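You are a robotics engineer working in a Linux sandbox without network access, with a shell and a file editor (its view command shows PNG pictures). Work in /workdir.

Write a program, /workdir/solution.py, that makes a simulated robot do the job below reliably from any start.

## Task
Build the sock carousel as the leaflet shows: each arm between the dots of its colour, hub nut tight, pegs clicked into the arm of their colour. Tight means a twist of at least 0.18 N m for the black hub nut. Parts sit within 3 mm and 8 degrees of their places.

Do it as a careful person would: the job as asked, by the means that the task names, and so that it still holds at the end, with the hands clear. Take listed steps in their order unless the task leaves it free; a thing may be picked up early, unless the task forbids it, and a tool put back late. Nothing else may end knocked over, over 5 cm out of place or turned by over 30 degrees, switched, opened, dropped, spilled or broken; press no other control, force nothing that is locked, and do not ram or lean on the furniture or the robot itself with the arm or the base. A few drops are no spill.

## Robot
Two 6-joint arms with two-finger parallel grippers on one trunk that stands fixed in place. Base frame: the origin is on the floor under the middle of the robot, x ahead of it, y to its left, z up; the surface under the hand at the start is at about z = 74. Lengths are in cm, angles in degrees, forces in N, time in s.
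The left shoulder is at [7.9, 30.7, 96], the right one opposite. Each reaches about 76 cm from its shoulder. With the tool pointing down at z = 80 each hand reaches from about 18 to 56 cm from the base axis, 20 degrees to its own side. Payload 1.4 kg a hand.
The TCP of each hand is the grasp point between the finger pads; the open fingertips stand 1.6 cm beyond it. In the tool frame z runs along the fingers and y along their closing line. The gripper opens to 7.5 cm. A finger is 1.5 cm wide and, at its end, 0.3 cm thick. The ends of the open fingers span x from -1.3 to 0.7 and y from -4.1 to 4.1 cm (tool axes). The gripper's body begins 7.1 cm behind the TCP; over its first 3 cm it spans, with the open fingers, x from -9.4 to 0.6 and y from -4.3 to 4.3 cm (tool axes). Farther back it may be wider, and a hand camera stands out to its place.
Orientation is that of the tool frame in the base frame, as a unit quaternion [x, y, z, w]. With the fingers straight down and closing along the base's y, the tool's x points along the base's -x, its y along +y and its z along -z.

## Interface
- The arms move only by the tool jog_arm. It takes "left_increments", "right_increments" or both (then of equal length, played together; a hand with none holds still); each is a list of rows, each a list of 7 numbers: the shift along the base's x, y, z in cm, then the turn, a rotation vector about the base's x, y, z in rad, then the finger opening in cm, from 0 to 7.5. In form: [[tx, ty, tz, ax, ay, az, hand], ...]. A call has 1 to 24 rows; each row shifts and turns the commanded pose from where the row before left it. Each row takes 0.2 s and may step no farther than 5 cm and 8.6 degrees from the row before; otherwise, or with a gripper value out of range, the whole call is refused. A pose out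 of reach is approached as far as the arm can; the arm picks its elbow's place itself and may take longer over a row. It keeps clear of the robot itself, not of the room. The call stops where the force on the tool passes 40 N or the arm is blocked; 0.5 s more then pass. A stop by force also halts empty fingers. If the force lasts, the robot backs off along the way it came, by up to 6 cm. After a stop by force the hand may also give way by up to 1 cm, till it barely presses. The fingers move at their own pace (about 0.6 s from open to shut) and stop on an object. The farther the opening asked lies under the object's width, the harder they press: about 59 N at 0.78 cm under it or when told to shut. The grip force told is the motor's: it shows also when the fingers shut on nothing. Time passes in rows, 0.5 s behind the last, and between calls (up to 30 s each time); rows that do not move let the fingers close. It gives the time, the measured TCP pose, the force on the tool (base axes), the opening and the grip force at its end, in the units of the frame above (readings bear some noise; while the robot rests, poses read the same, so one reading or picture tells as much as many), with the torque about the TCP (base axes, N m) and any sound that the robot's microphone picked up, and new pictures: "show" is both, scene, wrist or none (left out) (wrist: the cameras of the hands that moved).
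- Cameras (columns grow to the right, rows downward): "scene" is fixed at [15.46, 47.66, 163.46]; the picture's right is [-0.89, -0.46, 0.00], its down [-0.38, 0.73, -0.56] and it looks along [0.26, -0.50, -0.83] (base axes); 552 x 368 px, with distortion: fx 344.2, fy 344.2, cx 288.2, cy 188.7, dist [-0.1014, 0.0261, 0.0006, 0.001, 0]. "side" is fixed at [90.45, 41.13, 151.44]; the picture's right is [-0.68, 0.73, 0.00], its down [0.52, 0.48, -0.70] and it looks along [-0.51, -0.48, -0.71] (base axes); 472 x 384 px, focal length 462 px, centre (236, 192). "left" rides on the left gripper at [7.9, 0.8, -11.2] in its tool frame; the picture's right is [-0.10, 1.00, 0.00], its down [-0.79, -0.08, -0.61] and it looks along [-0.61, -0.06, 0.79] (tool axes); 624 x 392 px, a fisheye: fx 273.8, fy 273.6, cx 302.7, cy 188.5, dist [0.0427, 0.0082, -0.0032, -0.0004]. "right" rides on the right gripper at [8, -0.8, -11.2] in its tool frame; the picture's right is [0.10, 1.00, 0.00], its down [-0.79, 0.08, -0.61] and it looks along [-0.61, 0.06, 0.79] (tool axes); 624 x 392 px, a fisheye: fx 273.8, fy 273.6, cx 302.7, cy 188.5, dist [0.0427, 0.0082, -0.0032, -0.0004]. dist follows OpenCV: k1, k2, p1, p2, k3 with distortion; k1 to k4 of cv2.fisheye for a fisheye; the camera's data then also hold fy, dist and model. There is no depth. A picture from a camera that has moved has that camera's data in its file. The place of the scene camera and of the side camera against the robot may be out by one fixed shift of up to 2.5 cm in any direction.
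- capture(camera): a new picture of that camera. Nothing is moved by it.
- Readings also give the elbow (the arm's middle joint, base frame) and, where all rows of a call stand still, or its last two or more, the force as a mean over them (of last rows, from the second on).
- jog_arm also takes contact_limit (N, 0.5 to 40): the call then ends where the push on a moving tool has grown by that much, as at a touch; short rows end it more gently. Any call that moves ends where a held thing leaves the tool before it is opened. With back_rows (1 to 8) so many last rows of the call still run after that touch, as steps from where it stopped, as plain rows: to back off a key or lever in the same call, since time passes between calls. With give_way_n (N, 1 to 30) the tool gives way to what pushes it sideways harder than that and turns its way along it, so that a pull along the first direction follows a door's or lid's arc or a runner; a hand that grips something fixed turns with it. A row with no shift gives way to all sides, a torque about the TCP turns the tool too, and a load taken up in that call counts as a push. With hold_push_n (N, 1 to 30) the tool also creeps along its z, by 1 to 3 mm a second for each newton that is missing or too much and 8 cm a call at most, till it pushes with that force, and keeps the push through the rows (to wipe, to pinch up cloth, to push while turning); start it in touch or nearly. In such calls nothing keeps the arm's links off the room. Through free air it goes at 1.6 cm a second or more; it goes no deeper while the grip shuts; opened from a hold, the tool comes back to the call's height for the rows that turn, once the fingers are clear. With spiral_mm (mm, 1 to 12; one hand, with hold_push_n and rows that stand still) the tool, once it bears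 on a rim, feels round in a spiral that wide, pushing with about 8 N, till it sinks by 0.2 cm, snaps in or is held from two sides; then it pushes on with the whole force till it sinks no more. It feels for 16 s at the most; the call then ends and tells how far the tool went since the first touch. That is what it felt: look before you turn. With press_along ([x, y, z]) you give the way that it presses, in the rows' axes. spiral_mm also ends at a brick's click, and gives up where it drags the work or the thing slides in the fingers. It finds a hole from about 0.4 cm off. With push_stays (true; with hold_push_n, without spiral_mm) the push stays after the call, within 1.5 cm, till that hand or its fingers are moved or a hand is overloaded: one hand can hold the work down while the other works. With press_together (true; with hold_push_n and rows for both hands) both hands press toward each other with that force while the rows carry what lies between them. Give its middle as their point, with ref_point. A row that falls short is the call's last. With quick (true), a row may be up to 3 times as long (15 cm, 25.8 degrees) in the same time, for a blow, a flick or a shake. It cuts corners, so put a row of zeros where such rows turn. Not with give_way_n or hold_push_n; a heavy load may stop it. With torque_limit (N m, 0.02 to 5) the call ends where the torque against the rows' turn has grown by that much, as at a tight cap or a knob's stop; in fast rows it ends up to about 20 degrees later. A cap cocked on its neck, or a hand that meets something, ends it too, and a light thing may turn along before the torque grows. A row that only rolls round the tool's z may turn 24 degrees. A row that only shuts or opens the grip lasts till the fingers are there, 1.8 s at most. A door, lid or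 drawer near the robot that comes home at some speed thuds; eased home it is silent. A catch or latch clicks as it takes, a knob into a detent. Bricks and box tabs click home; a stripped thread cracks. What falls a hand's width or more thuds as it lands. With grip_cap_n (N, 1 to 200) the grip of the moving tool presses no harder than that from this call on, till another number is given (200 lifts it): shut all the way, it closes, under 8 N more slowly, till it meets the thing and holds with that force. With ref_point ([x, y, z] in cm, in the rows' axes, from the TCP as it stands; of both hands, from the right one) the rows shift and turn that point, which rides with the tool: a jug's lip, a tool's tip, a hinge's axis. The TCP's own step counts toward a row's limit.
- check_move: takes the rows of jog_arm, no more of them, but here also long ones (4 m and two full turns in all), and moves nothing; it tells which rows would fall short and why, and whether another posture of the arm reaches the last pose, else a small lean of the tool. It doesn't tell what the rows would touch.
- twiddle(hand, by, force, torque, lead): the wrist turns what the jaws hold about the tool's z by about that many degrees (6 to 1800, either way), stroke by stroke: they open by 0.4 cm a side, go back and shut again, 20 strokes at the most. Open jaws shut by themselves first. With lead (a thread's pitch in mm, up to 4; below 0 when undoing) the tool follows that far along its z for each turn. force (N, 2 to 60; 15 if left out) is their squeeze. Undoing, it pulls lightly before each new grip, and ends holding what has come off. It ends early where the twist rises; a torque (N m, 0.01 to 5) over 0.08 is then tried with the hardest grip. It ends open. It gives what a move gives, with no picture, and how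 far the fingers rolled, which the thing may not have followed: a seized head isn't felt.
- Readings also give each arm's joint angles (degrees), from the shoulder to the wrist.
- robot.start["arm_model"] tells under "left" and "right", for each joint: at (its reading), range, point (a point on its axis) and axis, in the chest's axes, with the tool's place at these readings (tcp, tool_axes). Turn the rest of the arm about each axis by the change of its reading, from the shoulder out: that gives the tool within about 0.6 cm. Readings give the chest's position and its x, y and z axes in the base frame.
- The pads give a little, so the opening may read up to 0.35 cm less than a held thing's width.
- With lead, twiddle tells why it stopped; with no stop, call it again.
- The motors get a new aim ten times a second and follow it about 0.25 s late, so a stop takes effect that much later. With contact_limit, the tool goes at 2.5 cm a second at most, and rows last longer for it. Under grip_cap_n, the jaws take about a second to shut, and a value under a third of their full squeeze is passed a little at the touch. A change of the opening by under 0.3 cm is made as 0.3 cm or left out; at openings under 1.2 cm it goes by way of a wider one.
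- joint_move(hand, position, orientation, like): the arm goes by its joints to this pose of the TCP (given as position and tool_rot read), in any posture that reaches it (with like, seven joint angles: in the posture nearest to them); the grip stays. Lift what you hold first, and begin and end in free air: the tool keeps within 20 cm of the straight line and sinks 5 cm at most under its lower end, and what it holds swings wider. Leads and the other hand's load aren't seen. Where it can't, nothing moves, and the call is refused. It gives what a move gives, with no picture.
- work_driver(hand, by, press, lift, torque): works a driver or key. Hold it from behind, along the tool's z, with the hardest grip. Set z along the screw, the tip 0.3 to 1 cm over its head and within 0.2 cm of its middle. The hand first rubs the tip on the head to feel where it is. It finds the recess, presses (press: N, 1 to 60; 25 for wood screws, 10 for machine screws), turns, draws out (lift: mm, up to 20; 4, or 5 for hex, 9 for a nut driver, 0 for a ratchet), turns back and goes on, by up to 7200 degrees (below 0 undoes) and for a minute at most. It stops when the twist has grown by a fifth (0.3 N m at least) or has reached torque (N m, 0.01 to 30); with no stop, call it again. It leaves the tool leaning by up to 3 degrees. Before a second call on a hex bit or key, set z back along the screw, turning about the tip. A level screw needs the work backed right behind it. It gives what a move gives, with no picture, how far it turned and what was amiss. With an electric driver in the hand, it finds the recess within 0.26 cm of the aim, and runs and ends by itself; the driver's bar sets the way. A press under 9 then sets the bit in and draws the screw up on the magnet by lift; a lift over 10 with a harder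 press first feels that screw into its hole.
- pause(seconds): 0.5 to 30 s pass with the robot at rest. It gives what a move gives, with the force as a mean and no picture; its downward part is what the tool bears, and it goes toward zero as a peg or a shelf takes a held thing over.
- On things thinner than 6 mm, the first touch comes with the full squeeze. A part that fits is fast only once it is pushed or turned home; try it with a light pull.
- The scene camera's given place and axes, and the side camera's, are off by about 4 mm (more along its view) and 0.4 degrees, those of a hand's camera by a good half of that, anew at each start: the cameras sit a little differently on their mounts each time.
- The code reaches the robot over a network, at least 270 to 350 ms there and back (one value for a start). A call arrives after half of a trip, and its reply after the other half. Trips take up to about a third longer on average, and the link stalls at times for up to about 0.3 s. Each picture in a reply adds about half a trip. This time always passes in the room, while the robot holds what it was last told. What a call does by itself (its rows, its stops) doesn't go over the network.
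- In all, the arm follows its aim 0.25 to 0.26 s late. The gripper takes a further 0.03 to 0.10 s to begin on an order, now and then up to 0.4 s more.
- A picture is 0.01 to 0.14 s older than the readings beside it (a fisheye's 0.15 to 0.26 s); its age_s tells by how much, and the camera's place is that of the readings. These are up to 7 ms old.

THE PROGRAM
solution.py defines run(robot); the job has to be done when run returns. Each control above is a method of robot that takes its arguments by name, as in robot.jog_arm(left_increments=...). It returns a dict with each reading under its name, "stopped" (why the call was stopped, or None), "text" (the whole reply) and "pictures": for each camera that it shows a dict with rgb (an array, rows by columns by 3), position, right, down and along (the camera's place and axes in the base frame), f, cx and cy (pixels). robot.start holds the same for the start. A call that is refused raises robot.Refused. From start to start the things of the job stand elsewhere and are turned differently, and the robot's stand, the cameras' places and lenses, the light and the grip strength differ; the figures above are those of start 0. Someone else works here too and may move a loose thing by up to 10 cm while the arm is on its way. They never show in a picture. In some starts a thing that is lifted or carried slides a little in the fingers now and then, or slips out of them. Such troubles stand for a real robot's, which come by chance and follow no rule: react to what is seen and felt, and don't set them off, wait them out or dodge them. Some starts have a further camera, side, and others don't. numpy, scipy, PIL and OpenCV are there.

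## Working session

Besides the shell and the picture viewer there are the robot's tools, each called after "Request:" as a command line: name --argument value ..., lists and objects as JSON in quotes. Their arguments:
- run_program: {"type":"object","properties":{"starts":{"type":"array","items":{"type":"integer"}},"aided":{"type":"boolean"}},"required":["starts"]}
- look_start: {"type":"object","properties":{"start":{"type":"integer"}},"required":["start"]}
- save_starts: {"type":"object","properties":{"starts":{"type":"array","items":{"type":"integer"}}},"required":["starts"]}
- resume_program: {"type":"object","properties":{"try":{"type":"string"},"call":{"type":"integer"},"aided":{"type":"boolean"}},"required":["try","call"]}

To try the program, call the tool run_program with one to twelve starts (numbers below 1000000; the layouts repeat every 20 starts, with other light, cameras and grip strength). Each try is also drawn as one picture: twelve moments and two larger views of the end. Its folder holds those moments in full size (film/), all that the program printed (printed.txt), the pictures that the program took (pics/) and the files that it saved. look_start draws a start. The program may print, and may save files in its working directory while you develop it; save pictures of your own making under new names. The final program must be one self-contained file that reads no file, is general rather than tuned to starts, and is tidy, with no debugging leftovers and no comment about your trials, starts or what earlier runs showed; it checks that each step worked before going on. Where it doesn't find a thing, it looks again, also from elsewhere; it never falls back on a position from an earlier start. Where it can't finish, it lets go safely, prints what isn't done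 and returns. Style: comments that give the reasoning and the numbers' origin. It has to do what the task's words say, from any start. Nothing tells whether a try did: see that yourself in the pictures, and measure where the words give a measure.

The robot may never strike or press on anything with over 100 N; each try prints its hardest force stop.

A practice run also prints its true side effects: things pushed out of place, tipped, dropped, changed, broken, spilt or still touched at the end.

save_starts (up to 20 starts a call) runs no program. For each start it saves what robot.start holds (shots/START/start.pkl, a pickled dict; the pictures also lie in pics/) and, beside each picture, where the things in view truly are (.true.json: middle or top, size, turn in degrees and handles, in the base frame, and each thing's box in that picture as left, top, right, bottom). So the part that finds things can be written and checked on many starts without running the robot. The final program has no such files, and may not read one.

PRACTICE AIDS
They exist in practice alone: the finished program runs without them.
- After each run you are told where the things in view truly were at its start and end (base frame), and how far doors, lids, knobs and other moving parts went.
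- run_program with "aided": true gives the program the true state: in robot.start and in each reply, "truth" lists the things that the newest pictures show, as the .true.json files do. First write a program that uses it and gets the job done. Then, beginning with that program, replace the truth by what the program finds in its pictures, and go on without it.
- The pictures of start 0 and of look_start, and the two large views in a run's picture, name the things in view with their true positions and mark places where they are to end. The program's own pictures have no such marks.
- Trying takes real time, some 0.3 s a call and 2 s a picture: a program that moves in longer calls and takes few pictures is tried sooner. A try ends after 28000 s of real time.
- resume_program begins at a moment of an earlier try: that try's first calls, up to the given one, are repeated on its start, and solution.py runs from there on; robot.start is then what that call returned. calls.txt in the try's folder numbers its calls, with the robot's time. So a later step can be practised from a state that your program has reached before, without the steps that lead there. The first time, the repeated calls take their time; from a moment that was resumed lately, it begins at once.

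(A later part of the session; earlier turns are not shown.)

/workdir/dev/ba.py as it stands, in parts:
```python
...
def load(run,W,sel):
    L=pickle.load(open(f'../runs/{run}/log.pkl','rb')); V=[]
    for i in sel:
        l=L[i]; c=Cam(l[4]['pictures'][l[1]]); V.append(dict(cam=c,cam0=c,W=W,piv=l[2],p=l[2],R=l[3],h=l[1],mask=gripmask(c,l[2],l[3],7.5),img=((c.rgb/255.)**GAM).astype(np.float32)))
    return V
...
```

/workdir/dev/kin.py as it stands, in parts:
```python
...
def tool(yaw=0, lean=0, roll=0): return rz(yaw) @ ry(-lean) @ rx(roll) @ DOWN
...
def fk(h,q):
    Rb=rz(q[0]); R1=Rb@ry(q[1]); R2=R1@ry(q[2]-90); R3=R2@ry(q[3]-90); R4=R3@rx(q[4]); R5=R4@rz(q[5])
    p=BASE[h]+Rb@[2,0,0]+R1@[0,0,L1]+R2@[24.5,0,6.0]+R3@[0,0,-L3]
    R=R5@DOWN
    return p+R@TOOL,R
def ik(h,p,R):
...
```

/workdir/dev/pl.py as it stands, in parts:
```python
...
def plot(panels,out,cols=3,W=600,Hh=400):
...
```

```bash
cd /workdir/dev; head -105 ../runs/004_start9/printed.txt | cut -c1-400
```

```text
{'stopped': None, 'text': 'right hand would fall short: row 2 (row 2: joint 4 at its end (1 is at the shoulder); short by 54.2 cm and 0.0 degrees; no clear posture reaches the last pose from here)', 'right hand would fall short': 'row 2 (row 2: joint 4 at its end (1 is at the shoulder); short by 54.2 cm and 0.0 degrees; no clear posture reaches the last pose from here)', 'pictures': {}}
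right go [40. -8. 88.] -> [39.19 -8.13 88.41] err [-0.81 -0.13  0.41] [0.4  0.94 0.72] w 7.49 f [-7.  -3.8 -1.6] q [31.9 31.   0.  86.  55.1 94.3 30.9] None t 4.4
a 3 [ 1.  1.  1. -1.  1.  1.] [-0.09 -0.04  0.25 -0.29  0.38  0.18] [-0.04  0.02 -0.07]
a 3 [ 1.  1.  1. -1.  1.  1.] [-0.04 -0.48  0.87 -0.46  0.37  0.01] [-0.23 -0.05 -0.02]
a 3 [ 1.  1.  1. -1.  1.  1.] [-0.1   0.19 -0.36  0.26  0.32 -0.16] [0.04 0.06 0.02]
a 3 [ 1.  1.  1. -1.  1.  1.] [-0.12 -0.33  0.42 -0.01  0.33 -0.03] [-0.15 -0.08  0.06]
a 3 [ 1.  1.  1. -1.  1.  1.] [-0.18 -0.37  0.5  -0.04  0.34  0.04] [-0.15 -0.13  0.06]
a 3 [ 1.  1.  1. -1.  1.  1.] [ 0.04 -0.08  0.42 -0.31  0.42  0.05] [-0.17  0.07 -0.11]
a 3 [ 1.  1.  1. -1.  1.  1.] [ 0.14  0.18 -0.07  0.05  0.21 -0.05] [-0.1   0.13 -0.09]
a 3 [ 1.  1.  1. -1.  1.  1.] [-0.07 -0.02  0.14 -0.32  0.14 -0.16] [ 0.05  0.03 -0.04]
a 3 [ 1.  1.  1. -1.  1.  1.] [-0.12 -0.13  0.57 -0.41  0.44  0.09] [-0.14 -0.04 -0.13]
a 3 [ 1.  1.  1. -1.  1.  1.] [-0.23  0.01 -0.08  0.08  0.45  0.2 ] [ 0.03 -0.03  0.03]

a 8 [ 1.  1.  1. -1.  1.  1.] [-0.01 -0.34  0.43 -0.5   0.27 -0.1 ] [-0.01  0.09  0.06]
a 8 [ 1.  1.  1. -1.  1.  1.] [-0.17 -0.08  0.35 -0.54  0.27  0.16] [ 0.06 -0.03 -0.08]
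a 8 [ 1.  1.  1. -1.  1.  1.] [-0.09 -0.19  0.38 -0.3   0.21 -0.04] [-0.05 -0.03 -0.02]
a 8 [ 1.  1.  1. -1.  1.  1.] [-0.15 -0.63  0.83 -0.63  0.3   0.15] [-0.06 -0.07  0.1 ]
a 8 [ 1.  1.  1. -1.  1.  1.] [-0.16 -0.26  0.52 -0.47  0.15 -0.08] [-0.01 -0.08 -0.03]
a 8 [ 1.  1.  1. -1.  1.  1.] [-0.28 -0.2   0.61 -0.5   0.4   0.25] [-0.05 -0.14 -0.1 ]
a 8 [ 1.  1.  1. -1.  1.  1.] [-0.42 -0.45  1.23 -1.14  0.4   0.4 ] [-0.04 -0.26 -0.18]
a 8 [ 1.  1.  1. -1.  1.  1.] [-0.31 -0.66  1.07 -0.86  0.33  0.31] [-0.05 -0.2   0.02]
a 8 [ 1.  1.  1. -1.  1.  1.] [-0.24 -0.63  1.06 -0.68  0.43  0.22] [-0.15 -0.16  0.01]
a 8 [ 1.  1.  1. -1.  1.  1.] [-0.5  -0.39  0.95 -1.02  0.36  0.49] [ 0.09 -0.27 -0.11]

a dither [-0.47  0.04  0.26 -0.16  0.02  0.23] [ 0.09 -0.34 -0.13]
a dither [-0.46 -0.13  1.18 -0.81  0.08  0.21] [-0.14 -0.45 -0.38]
a dither [-0.53 -0.17  1.51 -0.7   0.1   0.61] [-0.31 -0.64 -0.48]
a dither [-0.22 -0.49  0.71 -0.32 -0.02  0.22] [-0.07 -0.24  0.05]
a dither [-0.46 -0.44  0.98 -0.37  0.19  0.32] [-0.14 -0.43 -0.09]
a dither [-0.15 -0.32  0.64 -0.4   0.15  0.49] [-0.09 -0.16 -0.04]
a dither [-0.11 -0.32  0.77 -0.79 -0.05  0.13] [ 0.   -0.12 -0.09]
a dither [-0.27 -0.03  0.05 -0.12 -0.02  0.16] [ 0.13 -0.16  0.  ]
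a dither [-0.56 -0.3   0.81 -0.86  0.16  0.45] [ 0.14 -0.36 -0.12]
a dither [-0.32  0.26  0.52 -0.23  0.01  0.41] [-0.13 -0.37 -0.38]
right go [40. -8. 88.] -> [39.62 -8.62 86.64] err [-0.38 -0.62 -1.36] [-0.83  1.28  0.27] w 7.49 f [ 0.5 -0.5 -2.3] q [31.4 33.   0.  87.  52.9 95.1 30.8] None t 111.7
right go [47. -2. 88.] -> [46.59 -3.46 88.27] err [-0.41 -1.46  0.27] [-0.88  0.25 -1.84] w 7.49 f [-4.7 -5.2 -0.5] q [33.7 37.2  0.  78.  40.6 92.8  4.8] None t 113.7
b 3 [ 1.  1.  1. -1.  1.  1.] [-0.46 -0.32  0.61  0.08  0.55  0.34] [-0.11 -0.39 -0.06]
b 3 [ 1.  1.  1. -1.  1.  1.] [-0.43 -0.81  1.23 -0.54  0.51  0.36] [-0.1  -0.38  0.09]
b 3 [ 1.  1.  1. -1.  1.  1.] [-0.38 -1.02  1.54 -0.7   0.32  0.24] [-0.15 -0.41  0.13]
b 3 [ 1.  1.  1. -1.  1.  1.] [-0.46 -0.77  1.41 -0.72  0.39  0.3 ] [-0.1  -0.45 -0.01]
b 3 [ 1.  1.  1. -1.  1.  1.] [-0.36 -0.88  1.57 -0.48  0.58  0.26] [-0.33 -0.41 -0.03]
b 3 [ 1.  1.  1. -1.  1.  1.] [-0.29 -0.59  1.42 -0.79  0.35  0.13] [-0.2  -0.33 -0.15]
b 3 [ 1.  1.  1. -1.  1.  1.] [-0.41 -0.59  0.93 -0.46  0.47  0.23] [-0.03 -0.31  0.06]
b 3 [ 1.  1.  1. -1.  1.  1.] [-0.41 -0.88  1.66 -0.76  0.43  0.36] [-0.22 -0.47 -0.05]
b 3 [ 1.  1.  1. -1.  1.  1.] [ 0.06 -1.04  2.14 -1.18  0.25  0.18] [-0.47 -0.2  -0.11]
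b 3 [ 1.  1.  1. -1.  1.  1.] [-0.42 -1.21  1.79 -0.7   0.45  0.13] [-0.24 -0.46  0.16]

b 8 [ 1.  1.  1. -1.  1.  1.] [-0.39 -0.71  1.39 -1.02  0.37  0.12] [-0.04 -0.32 -0.02]
b 8 [ 1.  1.  1. -1.  1.  1.] [-0.06 -0.98  1.63 -0.98 -0.07  0.15] [-0.2  -0.24  0.08]
b 8 [ 1.  1.  1. -1.  1.  1.] [-0.33 -1.29  2.33 -1.72  0.26  0.24] [-0.15 -0.38  0.05]
b 8 [ 1.  1.  1. -1.  1.  1.] [-0.35 -1.35  2.23 -1.48  0.06  0.3 ] [-0.12 -0.46  0.13]
b 8 [ 1.  1.  1. -1.  1.  1.] [-0.47 -1.26  2.28 -1.46  0.36  0.2 ] [-0.17 -0.5   0.03]
b 8 [ 1.  1.  1. -1.  1.  1.] [-0.54 -1.36  2.4  -1.49  0.4   0.27] [-0.16 -0.56  0.05]
b 8 [ 1.  1.  1. -1.  1.  1.] [-0.45 -1.47  2.44 -1.54  0.37  0.45] [-0.18 -0.51  0.12]
b 8 [ 1.  1.  1. -1.  1.  1.] [-0.37 -1.47  2.67 -1.69  0.1   0.3 ] [-0.23 -0.53  0.03]
b 8 [ 1.  1.  1. -1.  1.  1.] [-0.27 -1.18  2.15 -1.23  0.13  0.17] [-0.26 -0.43  0.  ]
b 8 [ 1.  1.  1. -1.  1.  1.] [-0.61 -1.33  2.13 -1.18  0.59  0.41] [-0.13 -0.56  0.13]

b dither [-0.51 -1.03  2.22 -1.42  0.1   0.3 ] [-0.14 -0.62 -0.14]
b dither [-0.45 -1.25  2.53 -1.39  0.14  0.35] [-0.27 -0.64 -0.11]
b dither [-0.53 -0.87  2.81 -1.58  0.18  0.26] [-0.41 -0.79 -0.55]
b dither [-0.56 -0.75  1.57 -0.97  0.32  0.53] [-0.03 -0.55 -0.08]
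b dither [-0.6  -0.61  1.81 -1.09  0.24  0.32] [-0.11 -0.65 -0.31]
b dither [-0.35 -0.78  2.27 -1.16  0.23  0.19] [-0.41 -0.58 -0.4 ]
b dither [-0.5  -0.89  2.32 -1.43  0.22  0.48] [-0.23 -0.64 -0.3 ]
b dither [-0.54 -0.77  1.81 -1.04  0.16  0.18] [-0.11 -0.61 -0.18]
b dither [-0.33 -1.24  2.71 -1.37  0.16  0.22] [-0.45 -0.61 -0.22]
b dither [-0.37 -1.36  2.42 -1.52  0.    0.33] [-0.18 -0.54  0.04]
right go [47. -2. 88.] -> [46.66 -2.92 86.19] err [-0.34 -0.92 -1.81] [-0.94  1.22  0.01] w 7.49 f [-0.5 -1.  -2.5] q [33.9 39.8  0.  78.4 38.3 91.7  3.5] None t 220.6
right go [ 33. -20.  88.] -> [ 33.35 -20.51  87.69] err [ 0.35 -0.51 -0.31] [-0.97 -0.65  1.46] w 7.49 f [ 4.3  1.8 -0.2] q [ 11.1   6.1   0.  122.2  51.3  91.1  99.6] None t 225.2
c 3 [ 1.  1.  1. -1.  1.  1.] [-1.04 -0.61  1.75 -0.7  -0.16  0.87] [-0.65 -0.68 -0.35]
c 3 [ 1.  1.  1. -1.  1.  1.] [-0.98 -0.36  1.08 -0.09  0.12  0.98] [-0.53 -0.55 -0.21]
c 3 [ 1.  1.  1. -1.  1.  1.] [-1.4   0.04  0.64  0.05  0.05  1.23] [-0.34 -0.73 -0.24]
c 3 [ 1.  1.  1. -1.  1.  1.] [-1.19 -0.59  1.14  0.08  0.11  1.19] [-0.57 -0.66 -0.13]
c 3 [ 1.  1.  1. -1.  1.  1.] [-1.14 -0.32  0.98  0.07  0.05  1.3 ] [-0.53 -0.63 -0.2 ]
c 3 [ 1.  1.  1. -1.  1.  1.] [-1.16  0.1   0.84 -0.3   0.12  1.16] [-0.37 -0.6  -0.33]
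c 3 [ 1.  1.  1. -1.  1.  1.] [-1.2  -0.38  0.94  0.04 -0.13  1.04] [-0.44 -0.72 -0.17]
c 3 [ 1.  1.  1. -1.  1.  1.] [-1.58 -0.42  0.78  0.28  0.11  1.74] [-0.42 -0.81 -0.08]
c 3 [ 1.  1.  1. -1.  1.  1.] [-1.44 -0.64  1.25  0.12  0.05  1.6 ] [-0.63 -0.81 -0.15]
c 3 [ 1.  1.  1. -1.  1.  1.] [-1.38 -0.38  1.06  0.05  0.05  1.54] [-0.55 -0.76 -0.2 ]

c 8 [ 1.  1.  1. -1.  1.  1.] [-1.5  -0.26  0.83 -0.22  0.31  1.34] [-0.28 -0.7  -0.15]
c 8 [ 1.  1.  1. -1.  1.  1.] [-1.35 -0.01  0.79 -0.4   0.15  1.44] [-0.27 -0.67 -0.26]
c 8 [ 1.  1.  1. -1.  1.  1.] [-1.41 -0.04  0.57 -0.27 -0.03  1.49] [-0.13 -0.73 -0.18]
c 8 [ 1.  1.  1. -1.  1.  1.] [-1.45 -0.05  0.82 -0.3   0.09  1.45] [-0.3  -0.73 -0.26]
c 8 [ 1.  1.  1. -1.  1.  1.] [-1.27 -0.25  0.98 -0.44  0.22  1.43] [-0.33 -0.62 -0.21]
c 8 [ 1.  1.  1. -1.  1.  1.] [-1.39  0.04  0.74 -0.62  0.03  1.39] [-0.14 -0.69 -0.27]
c 8 [ 1.  1.  1. -1.  1.  1.] [-1.35  0.13  0.55 -0.3   0.15  1.35] [-0.17 -0.64 -0.24]
c 8 [ 1.  1.  1. -1.  1.  1.] [-1.25  0.12  0.58 -0.38  0.06  1.25] [-0.15 -0.62 -0.25]
c 8 [ 1.  1.  1. -1.  1.  1.] [-1.14  0.1   0.52 -0.37 -0.04  1.14] [-0.13 -0.6  -0.23]
c 8 [ 1.  1.  1. -1.  1.  1.] [-0.81  0.32  0.44 -0.51 -0.04  0.97] [-0.11 -0.43 -0.3 ]

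c dither [-1.4  -0.15  0.67 -0.59 -0.09  1.4 ] [-0.05 -0.72 -0.17]
c dither [-1.31  0.54  0.43 -0.97  0.    1.64] [ 0.08 -0.63 -0.39]
c dither [-0.95 -0.52  0.45  0.24  0.03  1.28] [-0.22 -0.5   0.08]
c dither [-1.04 -0.72  0.69  0.07 -0.16  1.04] [-0.21 -0.6   0.07]
c dither [-1.2   0.28  0.39 -0.32 -0.1   1.36] [-0.1  -0.64 -0.27]
c dither [-1.22 -0.04  0.57 -0.54  0.    1.55] [-0.07 -0.61 -0.18]
c dither [-1.15  0.11 -0.23 -0.01 -0.19  0.99] [ 0.26 -0.57  0.02]
c dither [-0.89  0.12  0.11 -0.3  -0.1   0.97] [ 0.1  -0.45 -0.1 ]
c dither [-1.05  0.1  -0.07 -0.19 -0.03  1.37] [ 0.18 -0.49 -0.02]
c dither [-0.95  0.02 -0.05  0.03  0.    1.27] [ 0.08 -0.45  0.01]
right go [ 33. -20.  88.] -> [ 32.56 -20.54  87.25] err [-0.44 -0.54 -0.75] [-0.16  0.97  0.16] w 7.49 f [-1.   0.5 -2. ] q [ 10.8   6.    0.  123.5  51.5  90.  100.6] None t 332.5
right go [ 40. -20.  92.] -> [ 40.01 -20.85  92.26] err [ 0.01 -0.85  0.26] [ 0.23 -1.03 -1.37] w 7.49 f [-5.3 -2.5 -1.8] q [13.2 27.   0.  84.  68.  90.  14.6] None t 336.2
337.4 [-0.41  1.88 -1.17  3.16  1.16  0.84] [5.1 0.8 0.8]
```

```bash
cd /workdir/dev; cat > an4.py <<'E'
from kin import *
import pickle
from pl import plot
REC=pickle.load(open('../runs/004_start9/rec.pkl','rb'))
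S=[]
acc={d:np.zeros(3) for d in (1,2)}; A={d:[] for d in (1,2)}; E=[]
prev=None;tagp=None
for tag,h,qs,d in REC:
    P=np.array([fk(h,q)[0] for q in qs])
    if tagp!=tag[0]: prev={'a':np.array([40,-8,88.]),'b':np.array([47,-2,88.]),'c':np.array([33,-20,88.])}[tag[0]]
    rows=np.diff(np.vstack([prev,P]),axis=0); prev=P[-1]; tagp=tag[0]
    for k in acc: acc[k]=acc[k]+(np.round(rows,k)-rows).sum(0); A[k].append(acc[k])
    p=np.array(d['right_position']); lag=np.array([.35,1.4,1.1,1.5,1.1,.7])
    qb=qs[-1] if tag[1]=='d' else qs[-1]-lag*[1,1,1,-1,1,1]
    E.append(p-fk(h,qb)[0])
E=np.array(E);n=np.arange(len(E))
plot([(f'axis {i}: red seen, green round0.1, blue round0.01',[(n,E[:,i]),(n,np.array(A[1])[:,i]),(n,np.array(A[2])[:,i])]) for i in range(3)],'/tmp/a.png',1,1200,280)
E
python3 an4.py
```

```text
(no output)
```

View /tmp/a.png

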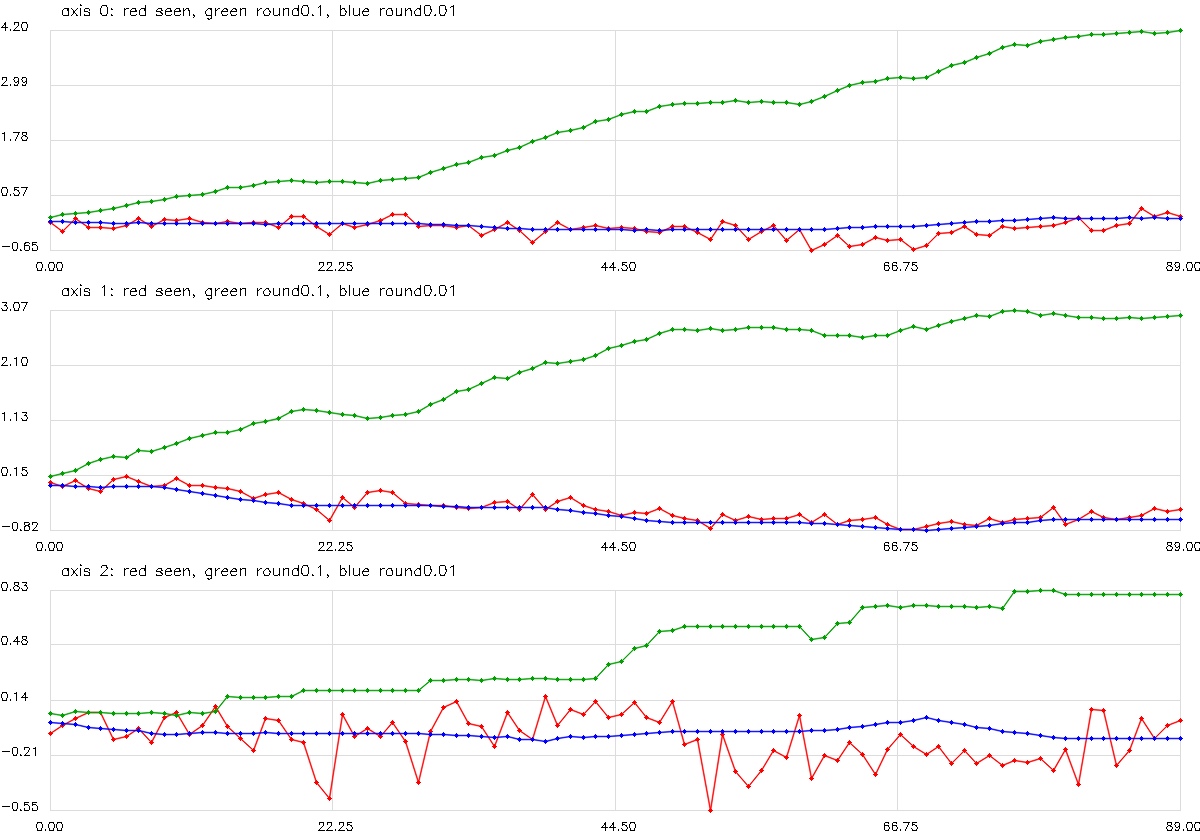

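```bash
cd /workdir/dev; cat >> kin.py <<'E'
def jac(h,q):
    p,R=fk(h,q); J=np.zeros((6,6))
    for j in range(6):
        d=np.zeros(6); d[j]=.01; p2,R2=fk(h,q+d); J[:3,j]=(p2-p)/100/np.radians(.01); J[3:,j]=Rot.from_matrix(R2@R.T).as_rotvec()/np.radians(.01)
    return J
E
cat > an4.py <<'E'
from kin import *
import pickle
from pl import plot
REC=pickle.load(open('../runs/004_start9/rec.pkl','rb'))
lag=np.array([.35,1.4,1.1,1.5,1.1,.7])
for dig in (3,4,8):
    off=np.zeros(3); offR=Rot.identity(); tagp=None; out={}; T=[];D=[]
    for tag,h,qs,d in REC:
        P=[fk(h,q) for q in qs]
        if tagp!=tag[0]:
            prev={'a':(np.array([40,-8,88.]),tool(0,10)),'b':(np.array([47,-2,88.]),tool(30,25)),'c':(np.array([33,-20,88.]),tool(-90,0))}[tag[0]]
            cR=prev[1] if tagp is None else offR@prev[1]
        tagp=tag[0]
        for p,R in P:
            dp=p-prev[0]; off+=np.round(dp,2)-dp; cR=Rot.from_rotvec(np.round(Rot.from_matrix(R@prev[1].T).as_rotvec(),dig)).as_matrix()@cR; prev=(p,R)
        offR=cR@R.T
        qc=ik(h,p+off,cR); q=ik(h,np.array(d['right_position']),Rot.from_quat(d['right_tool_rot']).as_matrix())
        qb=qc if tag[1]=='d' else qc-lag*[1,1,1,-1,1,1]
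        out.setdefault(tag,[]).append(np.r_[q-qb,np.array(d['right_position'])-fk(h,qb)[0]])
        T.append(jac(h,q).T@np.r_[d['right_ft_force'],d['right_ft_torque']]); D.append(np.radians(q-qc))
    print('digits',dig,np.degrees(Rot.from_matrix(offR).as_rotvec()))
    for k,v in out.items(): print(k,np.mean(v,0),np.std(v,0))
T=np.array(T);D=np.array(D)
for j in range(6):
    a=np.polyfit(D[:,j],T[:,j],1); print(j,a,np.std(T[:,j]-np.polyval(a,D[:,j])))
plot([(f'j{j}',[(np.degrees(D[:,j]),T[:,j],0)]) for j in range(6)],'/tmp/a.png')
E
python3 an4.py
```

```text
digits 3 [ 0.11 -0.35 -0.53]
a3 [-0.06 -0.07  0.1  -0.06  0.32 -0.18 -0.04  0.05  0.01] [0.1  0.22 0.38 0.27 0.09 0.14 0.1  0.07 0.07]
a8 [ 0.01 -0.08  0.04 -0.21  0.21 -0.44  0.04  0.13  0.04] [0.07 0.16 0.18 0.19 0.07 0.12 0.06 0.04 0.08]
ad [ 0.06  0.3  -0.26  0.17 -0.12 -0.57  0.01  0.05 -0.1 ] [0.16 0.22 0.4  0.27 0.08 0.15 0.14 0.15 0.17]
b3 [-0.06  0.   -0.34  0.56  0.3  -0.28 -0.06  0.03  0.11] [0.13 0.22 0.32 0.26 0.16 0.13 0.11 0.08 0.1 ]
b8 [-0.11  0.11 -0.61  0.58  0.62  0.13  0.03  0.12  0.16] [0.13 0.2  0.36 0.38 0.25 0.16 0.05 0.07 0.05]
bd [-0.13  0.77 -1.16  1.18  0.72  0.28 -0.04  0.07 -0.16] [0.09 0.23 0.38 0.2  0.08 0.11 0.14 0.07 0.16]
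c3 [ 0.24  0.8  -0.56  1.14  0.08  0.34 -0.35  0.09 -0.17] [0.12 0.25 0.29 0.23 0.1  0.18 0.1  0.06 0.07]
c8 [ 0.2   0.62 -0.29  0.4   0.07  0.38 -0.18  0.09 -0.18] [0.13 0.12 0.14 0.15 0.12 0.1  0.06 0.05 0.03]
cd [ 0.19  0.3  -0.44  0.52 -0.1   0.51 -0.05  0.07  0.  ] [0.16 0.35 0.31 0.35 0.07 0.22 0.15 0.09 0.15]
digits 4 [-0.02 -0.01 -0.  ]
a3 [-0.05 -0.02  0.01  0.02  0.34 -0.   -0.04  0.05  0.01] [0.1  0.22 0.38 0.25 0.1  0.12 0.1  0.07 0.07]
a8 [ 0.01 -0.08  0.03 -0.24  0.29 -0.03  0.04  0.13  0.04] [0.07 0.16 0.2  0.21 0.08 0.13 0.06 0.04 0.08]
ad [ 0.05  0.26 -0.19  0.05  0.02 -0.03  0.01  0.05 -0.1 ] [0.16 0.22 0.4  0.27 0.08 0.15 0.14 0.15 0.17]
b3 [-0.04 -0.16  0.02  0.14  0.32  0.   -0.06  0.03  0.11] [0.14 0.22 0.33 0.25 0.1  0.07 0.11 0.08 0.1 ]
b8 [ 0.05 -0.29  0.25 -0.41  0.1  -0.12  0.03  0.12  0.16] [0.13 0.17 0.28 0.23 0.18 0.08 0.05 0.07 0.05]
bd [ 0.09  0.17  0.11 -0.27 -0.05 -0.18 -0.04  0.07 -0.17] [0.09 0.23 0.38 0.2  0.08 0.11 0.14 0.07 0.16]
c3 [ 0.26  0.15  0.31  0.16  0.07 -0.23 -0.34  0.09 -0.18] [0.13 0.23 0.27 0.23 0.1  0.2  0.1  0.06 0.07]
c8 [ 0.18  0.22  0.27 -0.2   0.13 -0.14 -0.18  0.09 -0.18] [0.12 0.1  0.12 0.1  0.11 0.09 0.06 0.05 0.03]
cd [ 0.17 -0.04  0.03  0.03 -0.04 -0.   -0.05  0.07  0.  ] [0.16 0.35 0.31 0.35 0.07 0.22 0.15 0.09 0.15]
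digits 8 [0. 0. 0.]
a3 [-0.05 -0.02  0.01  0.02  0.34 -0.01 -0.04  0.05  0.01] [0.1  0.22 0.38 0.25 0.09 0.12 0.1  0.07 0.07]
a8 [ 0.01 -0.08  0.04 -0.25  0.28 -0.06  0.04  0.13  0.04] [0.07 0.16 0.2  0.21 0.08 0.13 0.06 0.04 0.08]
ad [ 0.05  0.25 -0.18  0.04  0.   -0.08  0.01  0.05 -0.1 ] [0.16 0.22 0.4  0.27 0.08 0.15 0.14 0.15 0.17]
b3 [-0.03 -0.17  0.02  0.14  0.3  -0.04 -0.06  0.03  0.11] [0.14 0.22 0.33 0.25 0.1  0.07 0.11 0.08 0.1 ]
b8 [ 0.05 -0.29  0.24 -0.4   0.08 -0.14  0.03  0.12  0.16] [0.13 0.17 0.28 0.24 0.18 0.08 0.05 0.07 0.05]
bd [ 0.09  0.18  0.1  -0.26 -0.06 -0.2  -0.04  0.07 -0.17] [0.09 0.23 0.38 0.2  0.08 0.11 0.14 0.07 0.16]
c3 [ 0.27  0.15  0.31  0.16  0.06 -0.25 -0.34  0.09 -0.18] [0.13 0.23 0.27 0.23 0.1  0.2  0.1  0.06 0.07]
c8 [ 0.19  0.21  0.27 -0.2   0.12 -0.16 -0.18  0.09 -0.18] [0.12 0.1  0.12 0.1  0.11 0.09 0.06 0.05 0.03]
cd [ 0.19 -0.05  0.04  0.03 -0.06 -0.02 -0.05  0.07  0.01] [0.16 0.35 0.31 0.35 0.07 0.22 0.15 0.09 0.15]
0 [19.63 -0.11] 0.2150604674187233
1 [28.18 -0.14] 0.3352113953865805
2 [20.93 -0.26] 0.4039945440089483
3 [ 4.6  -0.18] 0.2515618733333749
4 [ 6.41 -0.01] 0.08708074443758733
5 [ 2.16 -0.01] 0.03629495707342376
```

```bash
cd /workdir; ls; ls dev runs; cat dev/base0.py dev/kin.py dev/cam.py
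```

```text
dev
pics
runs
shots
solution.py
start0
dev:
an4.py
ba.py
base0.py
cam.py
e1.py
e2.py
e3.py
kin.py
kin0.py
mont.py
pl.py
reach.py
vis0.py

runs:
002_start0
003_start9
004_start9
import numpy as np, cv2, pickle, time
from scipy.spatial.transform import Rotation as Rot
np.set_printoptions(precision=3, suppress=True, linewidth=160)
DOWN = np.diag([-1., 1., -1.])
def rz(d): return Rot.from_euler('z', d, degrees=True).as_matrix()
def ry(d): return Rot.from_euler('y', d, degrees=True).as_matrix()
def rx(d): return Rot.from_euler('x', d, degrees=True).as_matrix()
def tool(yaw=0, lean=0, roll=0): return rz(yaw) @ ry(-lean) @ rx(roll) @ DOWN
LOG=[]
class H:
    def __init__(s, robot, name):
        s.r=robot; s.n=name; s.upd(robot.start); s.cp=s.p.copy(); s.cR=s.R.copy(); s.g=s.w
    def upd(s, d):
        s.d=d; n=s.n
        s.p=np.array(d[n+'_position']); s.R=Rot.from_quat(d[n+'_tool_rot']).as_matrix(); s.w=d[n+'_grip_width']
        s.f=np.array(d[n+'_ft_force']); s.q=np.array(d[n+'_joint angles'])
    def jog(s, rows, **k):
        d=s.r.jog_arm(**{s.n+'_increments':[list(map(float,r)) for r in rows]}, **k); s.upd(d); return d
    def go(s, p=None, R=None, g=None, step=3., hold=1, **k):
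        p=s.cp if p is None else np.array(p,float); R=s.cR if R is None else R
        if g is not None: s.g=g
        s.g=min(s.g,7.5)
        dp=p-s.cp; dr=Rot.from_matrix(R@s.cR.T).as_rotvec()
        n=max(1,int(np.ceil(max(np.linalg.norm(dp)/step,np.degrees(np.linalg.norm(dr))/7))))
        rows=[[*(dp/n),*(dr/n),s.g]]*n+[[0]*6+[s.g]]*hold
        for i in range(0,len(rows),24): d=s.jog(rows[i:i+24], **k)
        s.cp=p; s.cR=R
        print(s.n,'go',p,'->',s.p,'err',s.p-p,np.degrees(Rot.from_matrix(s.R@R.T).as_rotvec()),'w',s.w,'f',s.f,'q',s.q,d['stopped'],'t',d['time'])
        return d
    def pic(s, tag=''):
        d=s.r.capture(camera=s.n); LOG.append((tag,s.n,s.p.copy(),s.R.copy(),d)); return d
def dump():
    pickle.dump(LOG,open('log.pkl','wb'))
import numpy as np
from scipy.spatial.transform import Rotation as Rot
np.set_printoptions(precision=2, suppress=True, linewidth=170)
DOWN = np.diag([-1., 1., -1.])
def rz(d): return Rot.from_euler('z', d, degrees=True).as_matrix()
def ry(d): return Rot.from_euler('y', d, degrees=True).as_matrix()
def rx(d): return Rot.from_euler('x', d, degrees=True).as_matrix()
def tool(yaw=0, lean=0, roll=0): return rz(yaw) @ ry(-lean) @ rx(roll) @ DOWN
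BASE={'left':np.array([6,30,96.]),'right':np.array([6,-30,96.])}
L1=26.4; L2=np.hypot(24.5,6.0); A2=np.degrees(np.arctan2(6.0,24.5)); L3=7.4; TOOL=np.array([4.4,0,16.63])
# joint angles in a common convention (degrees): pan, shoulder, elbow, pitch, side, roll
def fk(h,q):
    Rb=rz(q[0]); R1=Rb@ry(q[1]); R2=R1@ry(q[2]-90); R3=R2@ry(q[3]-90); R4=R3@rx(q[4]); R5=R4@rz(q[5])
    p=BASE[h]+Rb@[2,0,0]+R1@[0,0,L1]+R2@[24.5,0,6.0]+R3@[0,0,-L3]
    R=R5@DOWN
    return p+R@TOOL,R
def ik(h,p,R):
    w=p-R@TOOL-BASE[h]; pan=np.degrees(np.arctan2(w[1],w[0]))
    M=rz(-pan)@R@DOWN
    pitch,side,roll=Rot.from_matrix(M).as_euler('YXZ',degrees=True)
    w=rz(-pan)@w-[2,0,0]+ry(pitch)@[0,0,L3]
    r=np.hypot(w[0],w[2])
    if r>L1+L2: return None
    a=np.degrees(np.arccos((r*r+L1*L1-L2*L2)/(2*r*L1))); b=np.degrees(np.arccos((L1*L1+L2*L2-r*r)/(2*L1*L2)))
    sh=np.degrees(np.arctan2(w[0],w[2]))-a; el=180-b+A2
    return np.array([pan,sh,el,pitch-sh-el+180,side,roll])
def qread(h,q):
    q=np.array(q)[[0,1,3,4,5,6]]; s=1 if h=='right' else -1
    return np.array([s*q[0],q[1],q[2],q[3],-s*(q[4]-90),-s*q[5]])
def jac(h,q):
    p,R=fk(h,q); J=np.zeros((6,6))
    for j in range(6):
        d=np.zeros(6); d[j]=.01; p2,R2=fk(h,q+d); J[:3,j]=(p2-p)/100/np.radians(.01); J[3:,j]=Rot.from_matrix(R2@R.T).as_rotvec()/np.radians(.01)
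    return J
import numpy as np, cv2, pickle
class Cam:
    def __init__(s,p):
        s.rgb=p.get('rgb'); s.c=np.array(p['position'],float)
        R=np.array([p['right'],p['down'],p['along']],float).T
        u,_,vt=np.linalg.svd(R); s.R=u@vt
        s.fx=p['f']; s.fy=p.get('fy',p['f']); s.cx=p['cx']; s.cy=p['cy']; s.model=p.get('model'); s.k=np.array(p.get('dist',[0]*5),float)
    def proj(s,P):
        X=(np.asarray(P,float)-s.c)@s.R
        return s.projc(X)
    def projc(s,X):
        x,y,z=X[...,0],X[...,1],X[...,2]; k=s.k
        if s.model=='fisheye':
            r=np.hypot(x,y)+1e-12; t=np.arctan2(r,z); t2=t*t
            d=t*(1+t2*(k[0]+t2*(k[1]+t2*(k[2]+t2*k[3]))))/r
            a,b=x*d,y*d
        else:
            x,y=x/z,y/z; r2=x*x+y*y; g=1+r2*(k[0]+r2*(k[1]+r2*k[4]))
            a=x*g+2*k[2]*x*y+k[3]*(r2+2*x*x); b=y*g+k[2]*(r2+2*y*y)+2*k[3]*x*y
        return np.stack([s.fx*a+s.cx,s.fy*b+s.cy],-1)
    def ray(s,uv):
        uv=np.asarray(uv,float).reshape(-1,1,2); K=np.array([[s.fx,0,s.cx],[0,s.fy,s.cy],[0,0,1]])
        n=(cv2.fisheye.undistortPoints(uv,K,s.k) if s.model=='fisheye' else cv2.undistortPoints(uv,K,s.k)).reshape(-1,2)
        d=np.c_[n,np.ones(len(n))]@s.R.T
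        return d/np.linalg.norm(d,axis=1)[:,None]
    def onz(s,uv,z):
        d=s.ray(uv); return s.c+d*((z-s.c[2])/d[:,2])[:,None]
def ortho(cam,x0,x1,y0,y1,z,res):
    xs=np.arange(x1,x0,-res); ys=np.arange(y1,y0,-res)
    X,Y=np.meshgrid(xs,ys,indexing='ij'); P=np.stack([X,Y,np.full_like(X,z)],-1)
    uv=cam.proj(P).astype(np.float32)
    return cv2.remap(cam.rgb,uv[...,0],uv[...,1],cv2.INTER_CUBIC)
def tri(cams,uvs):
    A=np.zeros((3,3));b=np.zeros(3)
    for c,u in zip(cams,uvs):
        d=c.ray(u)[0]; M=np.eye(3)-np.outer(d,d); A+=M; b+=M@c.c
    return np.linalg.solve(A,b)
```

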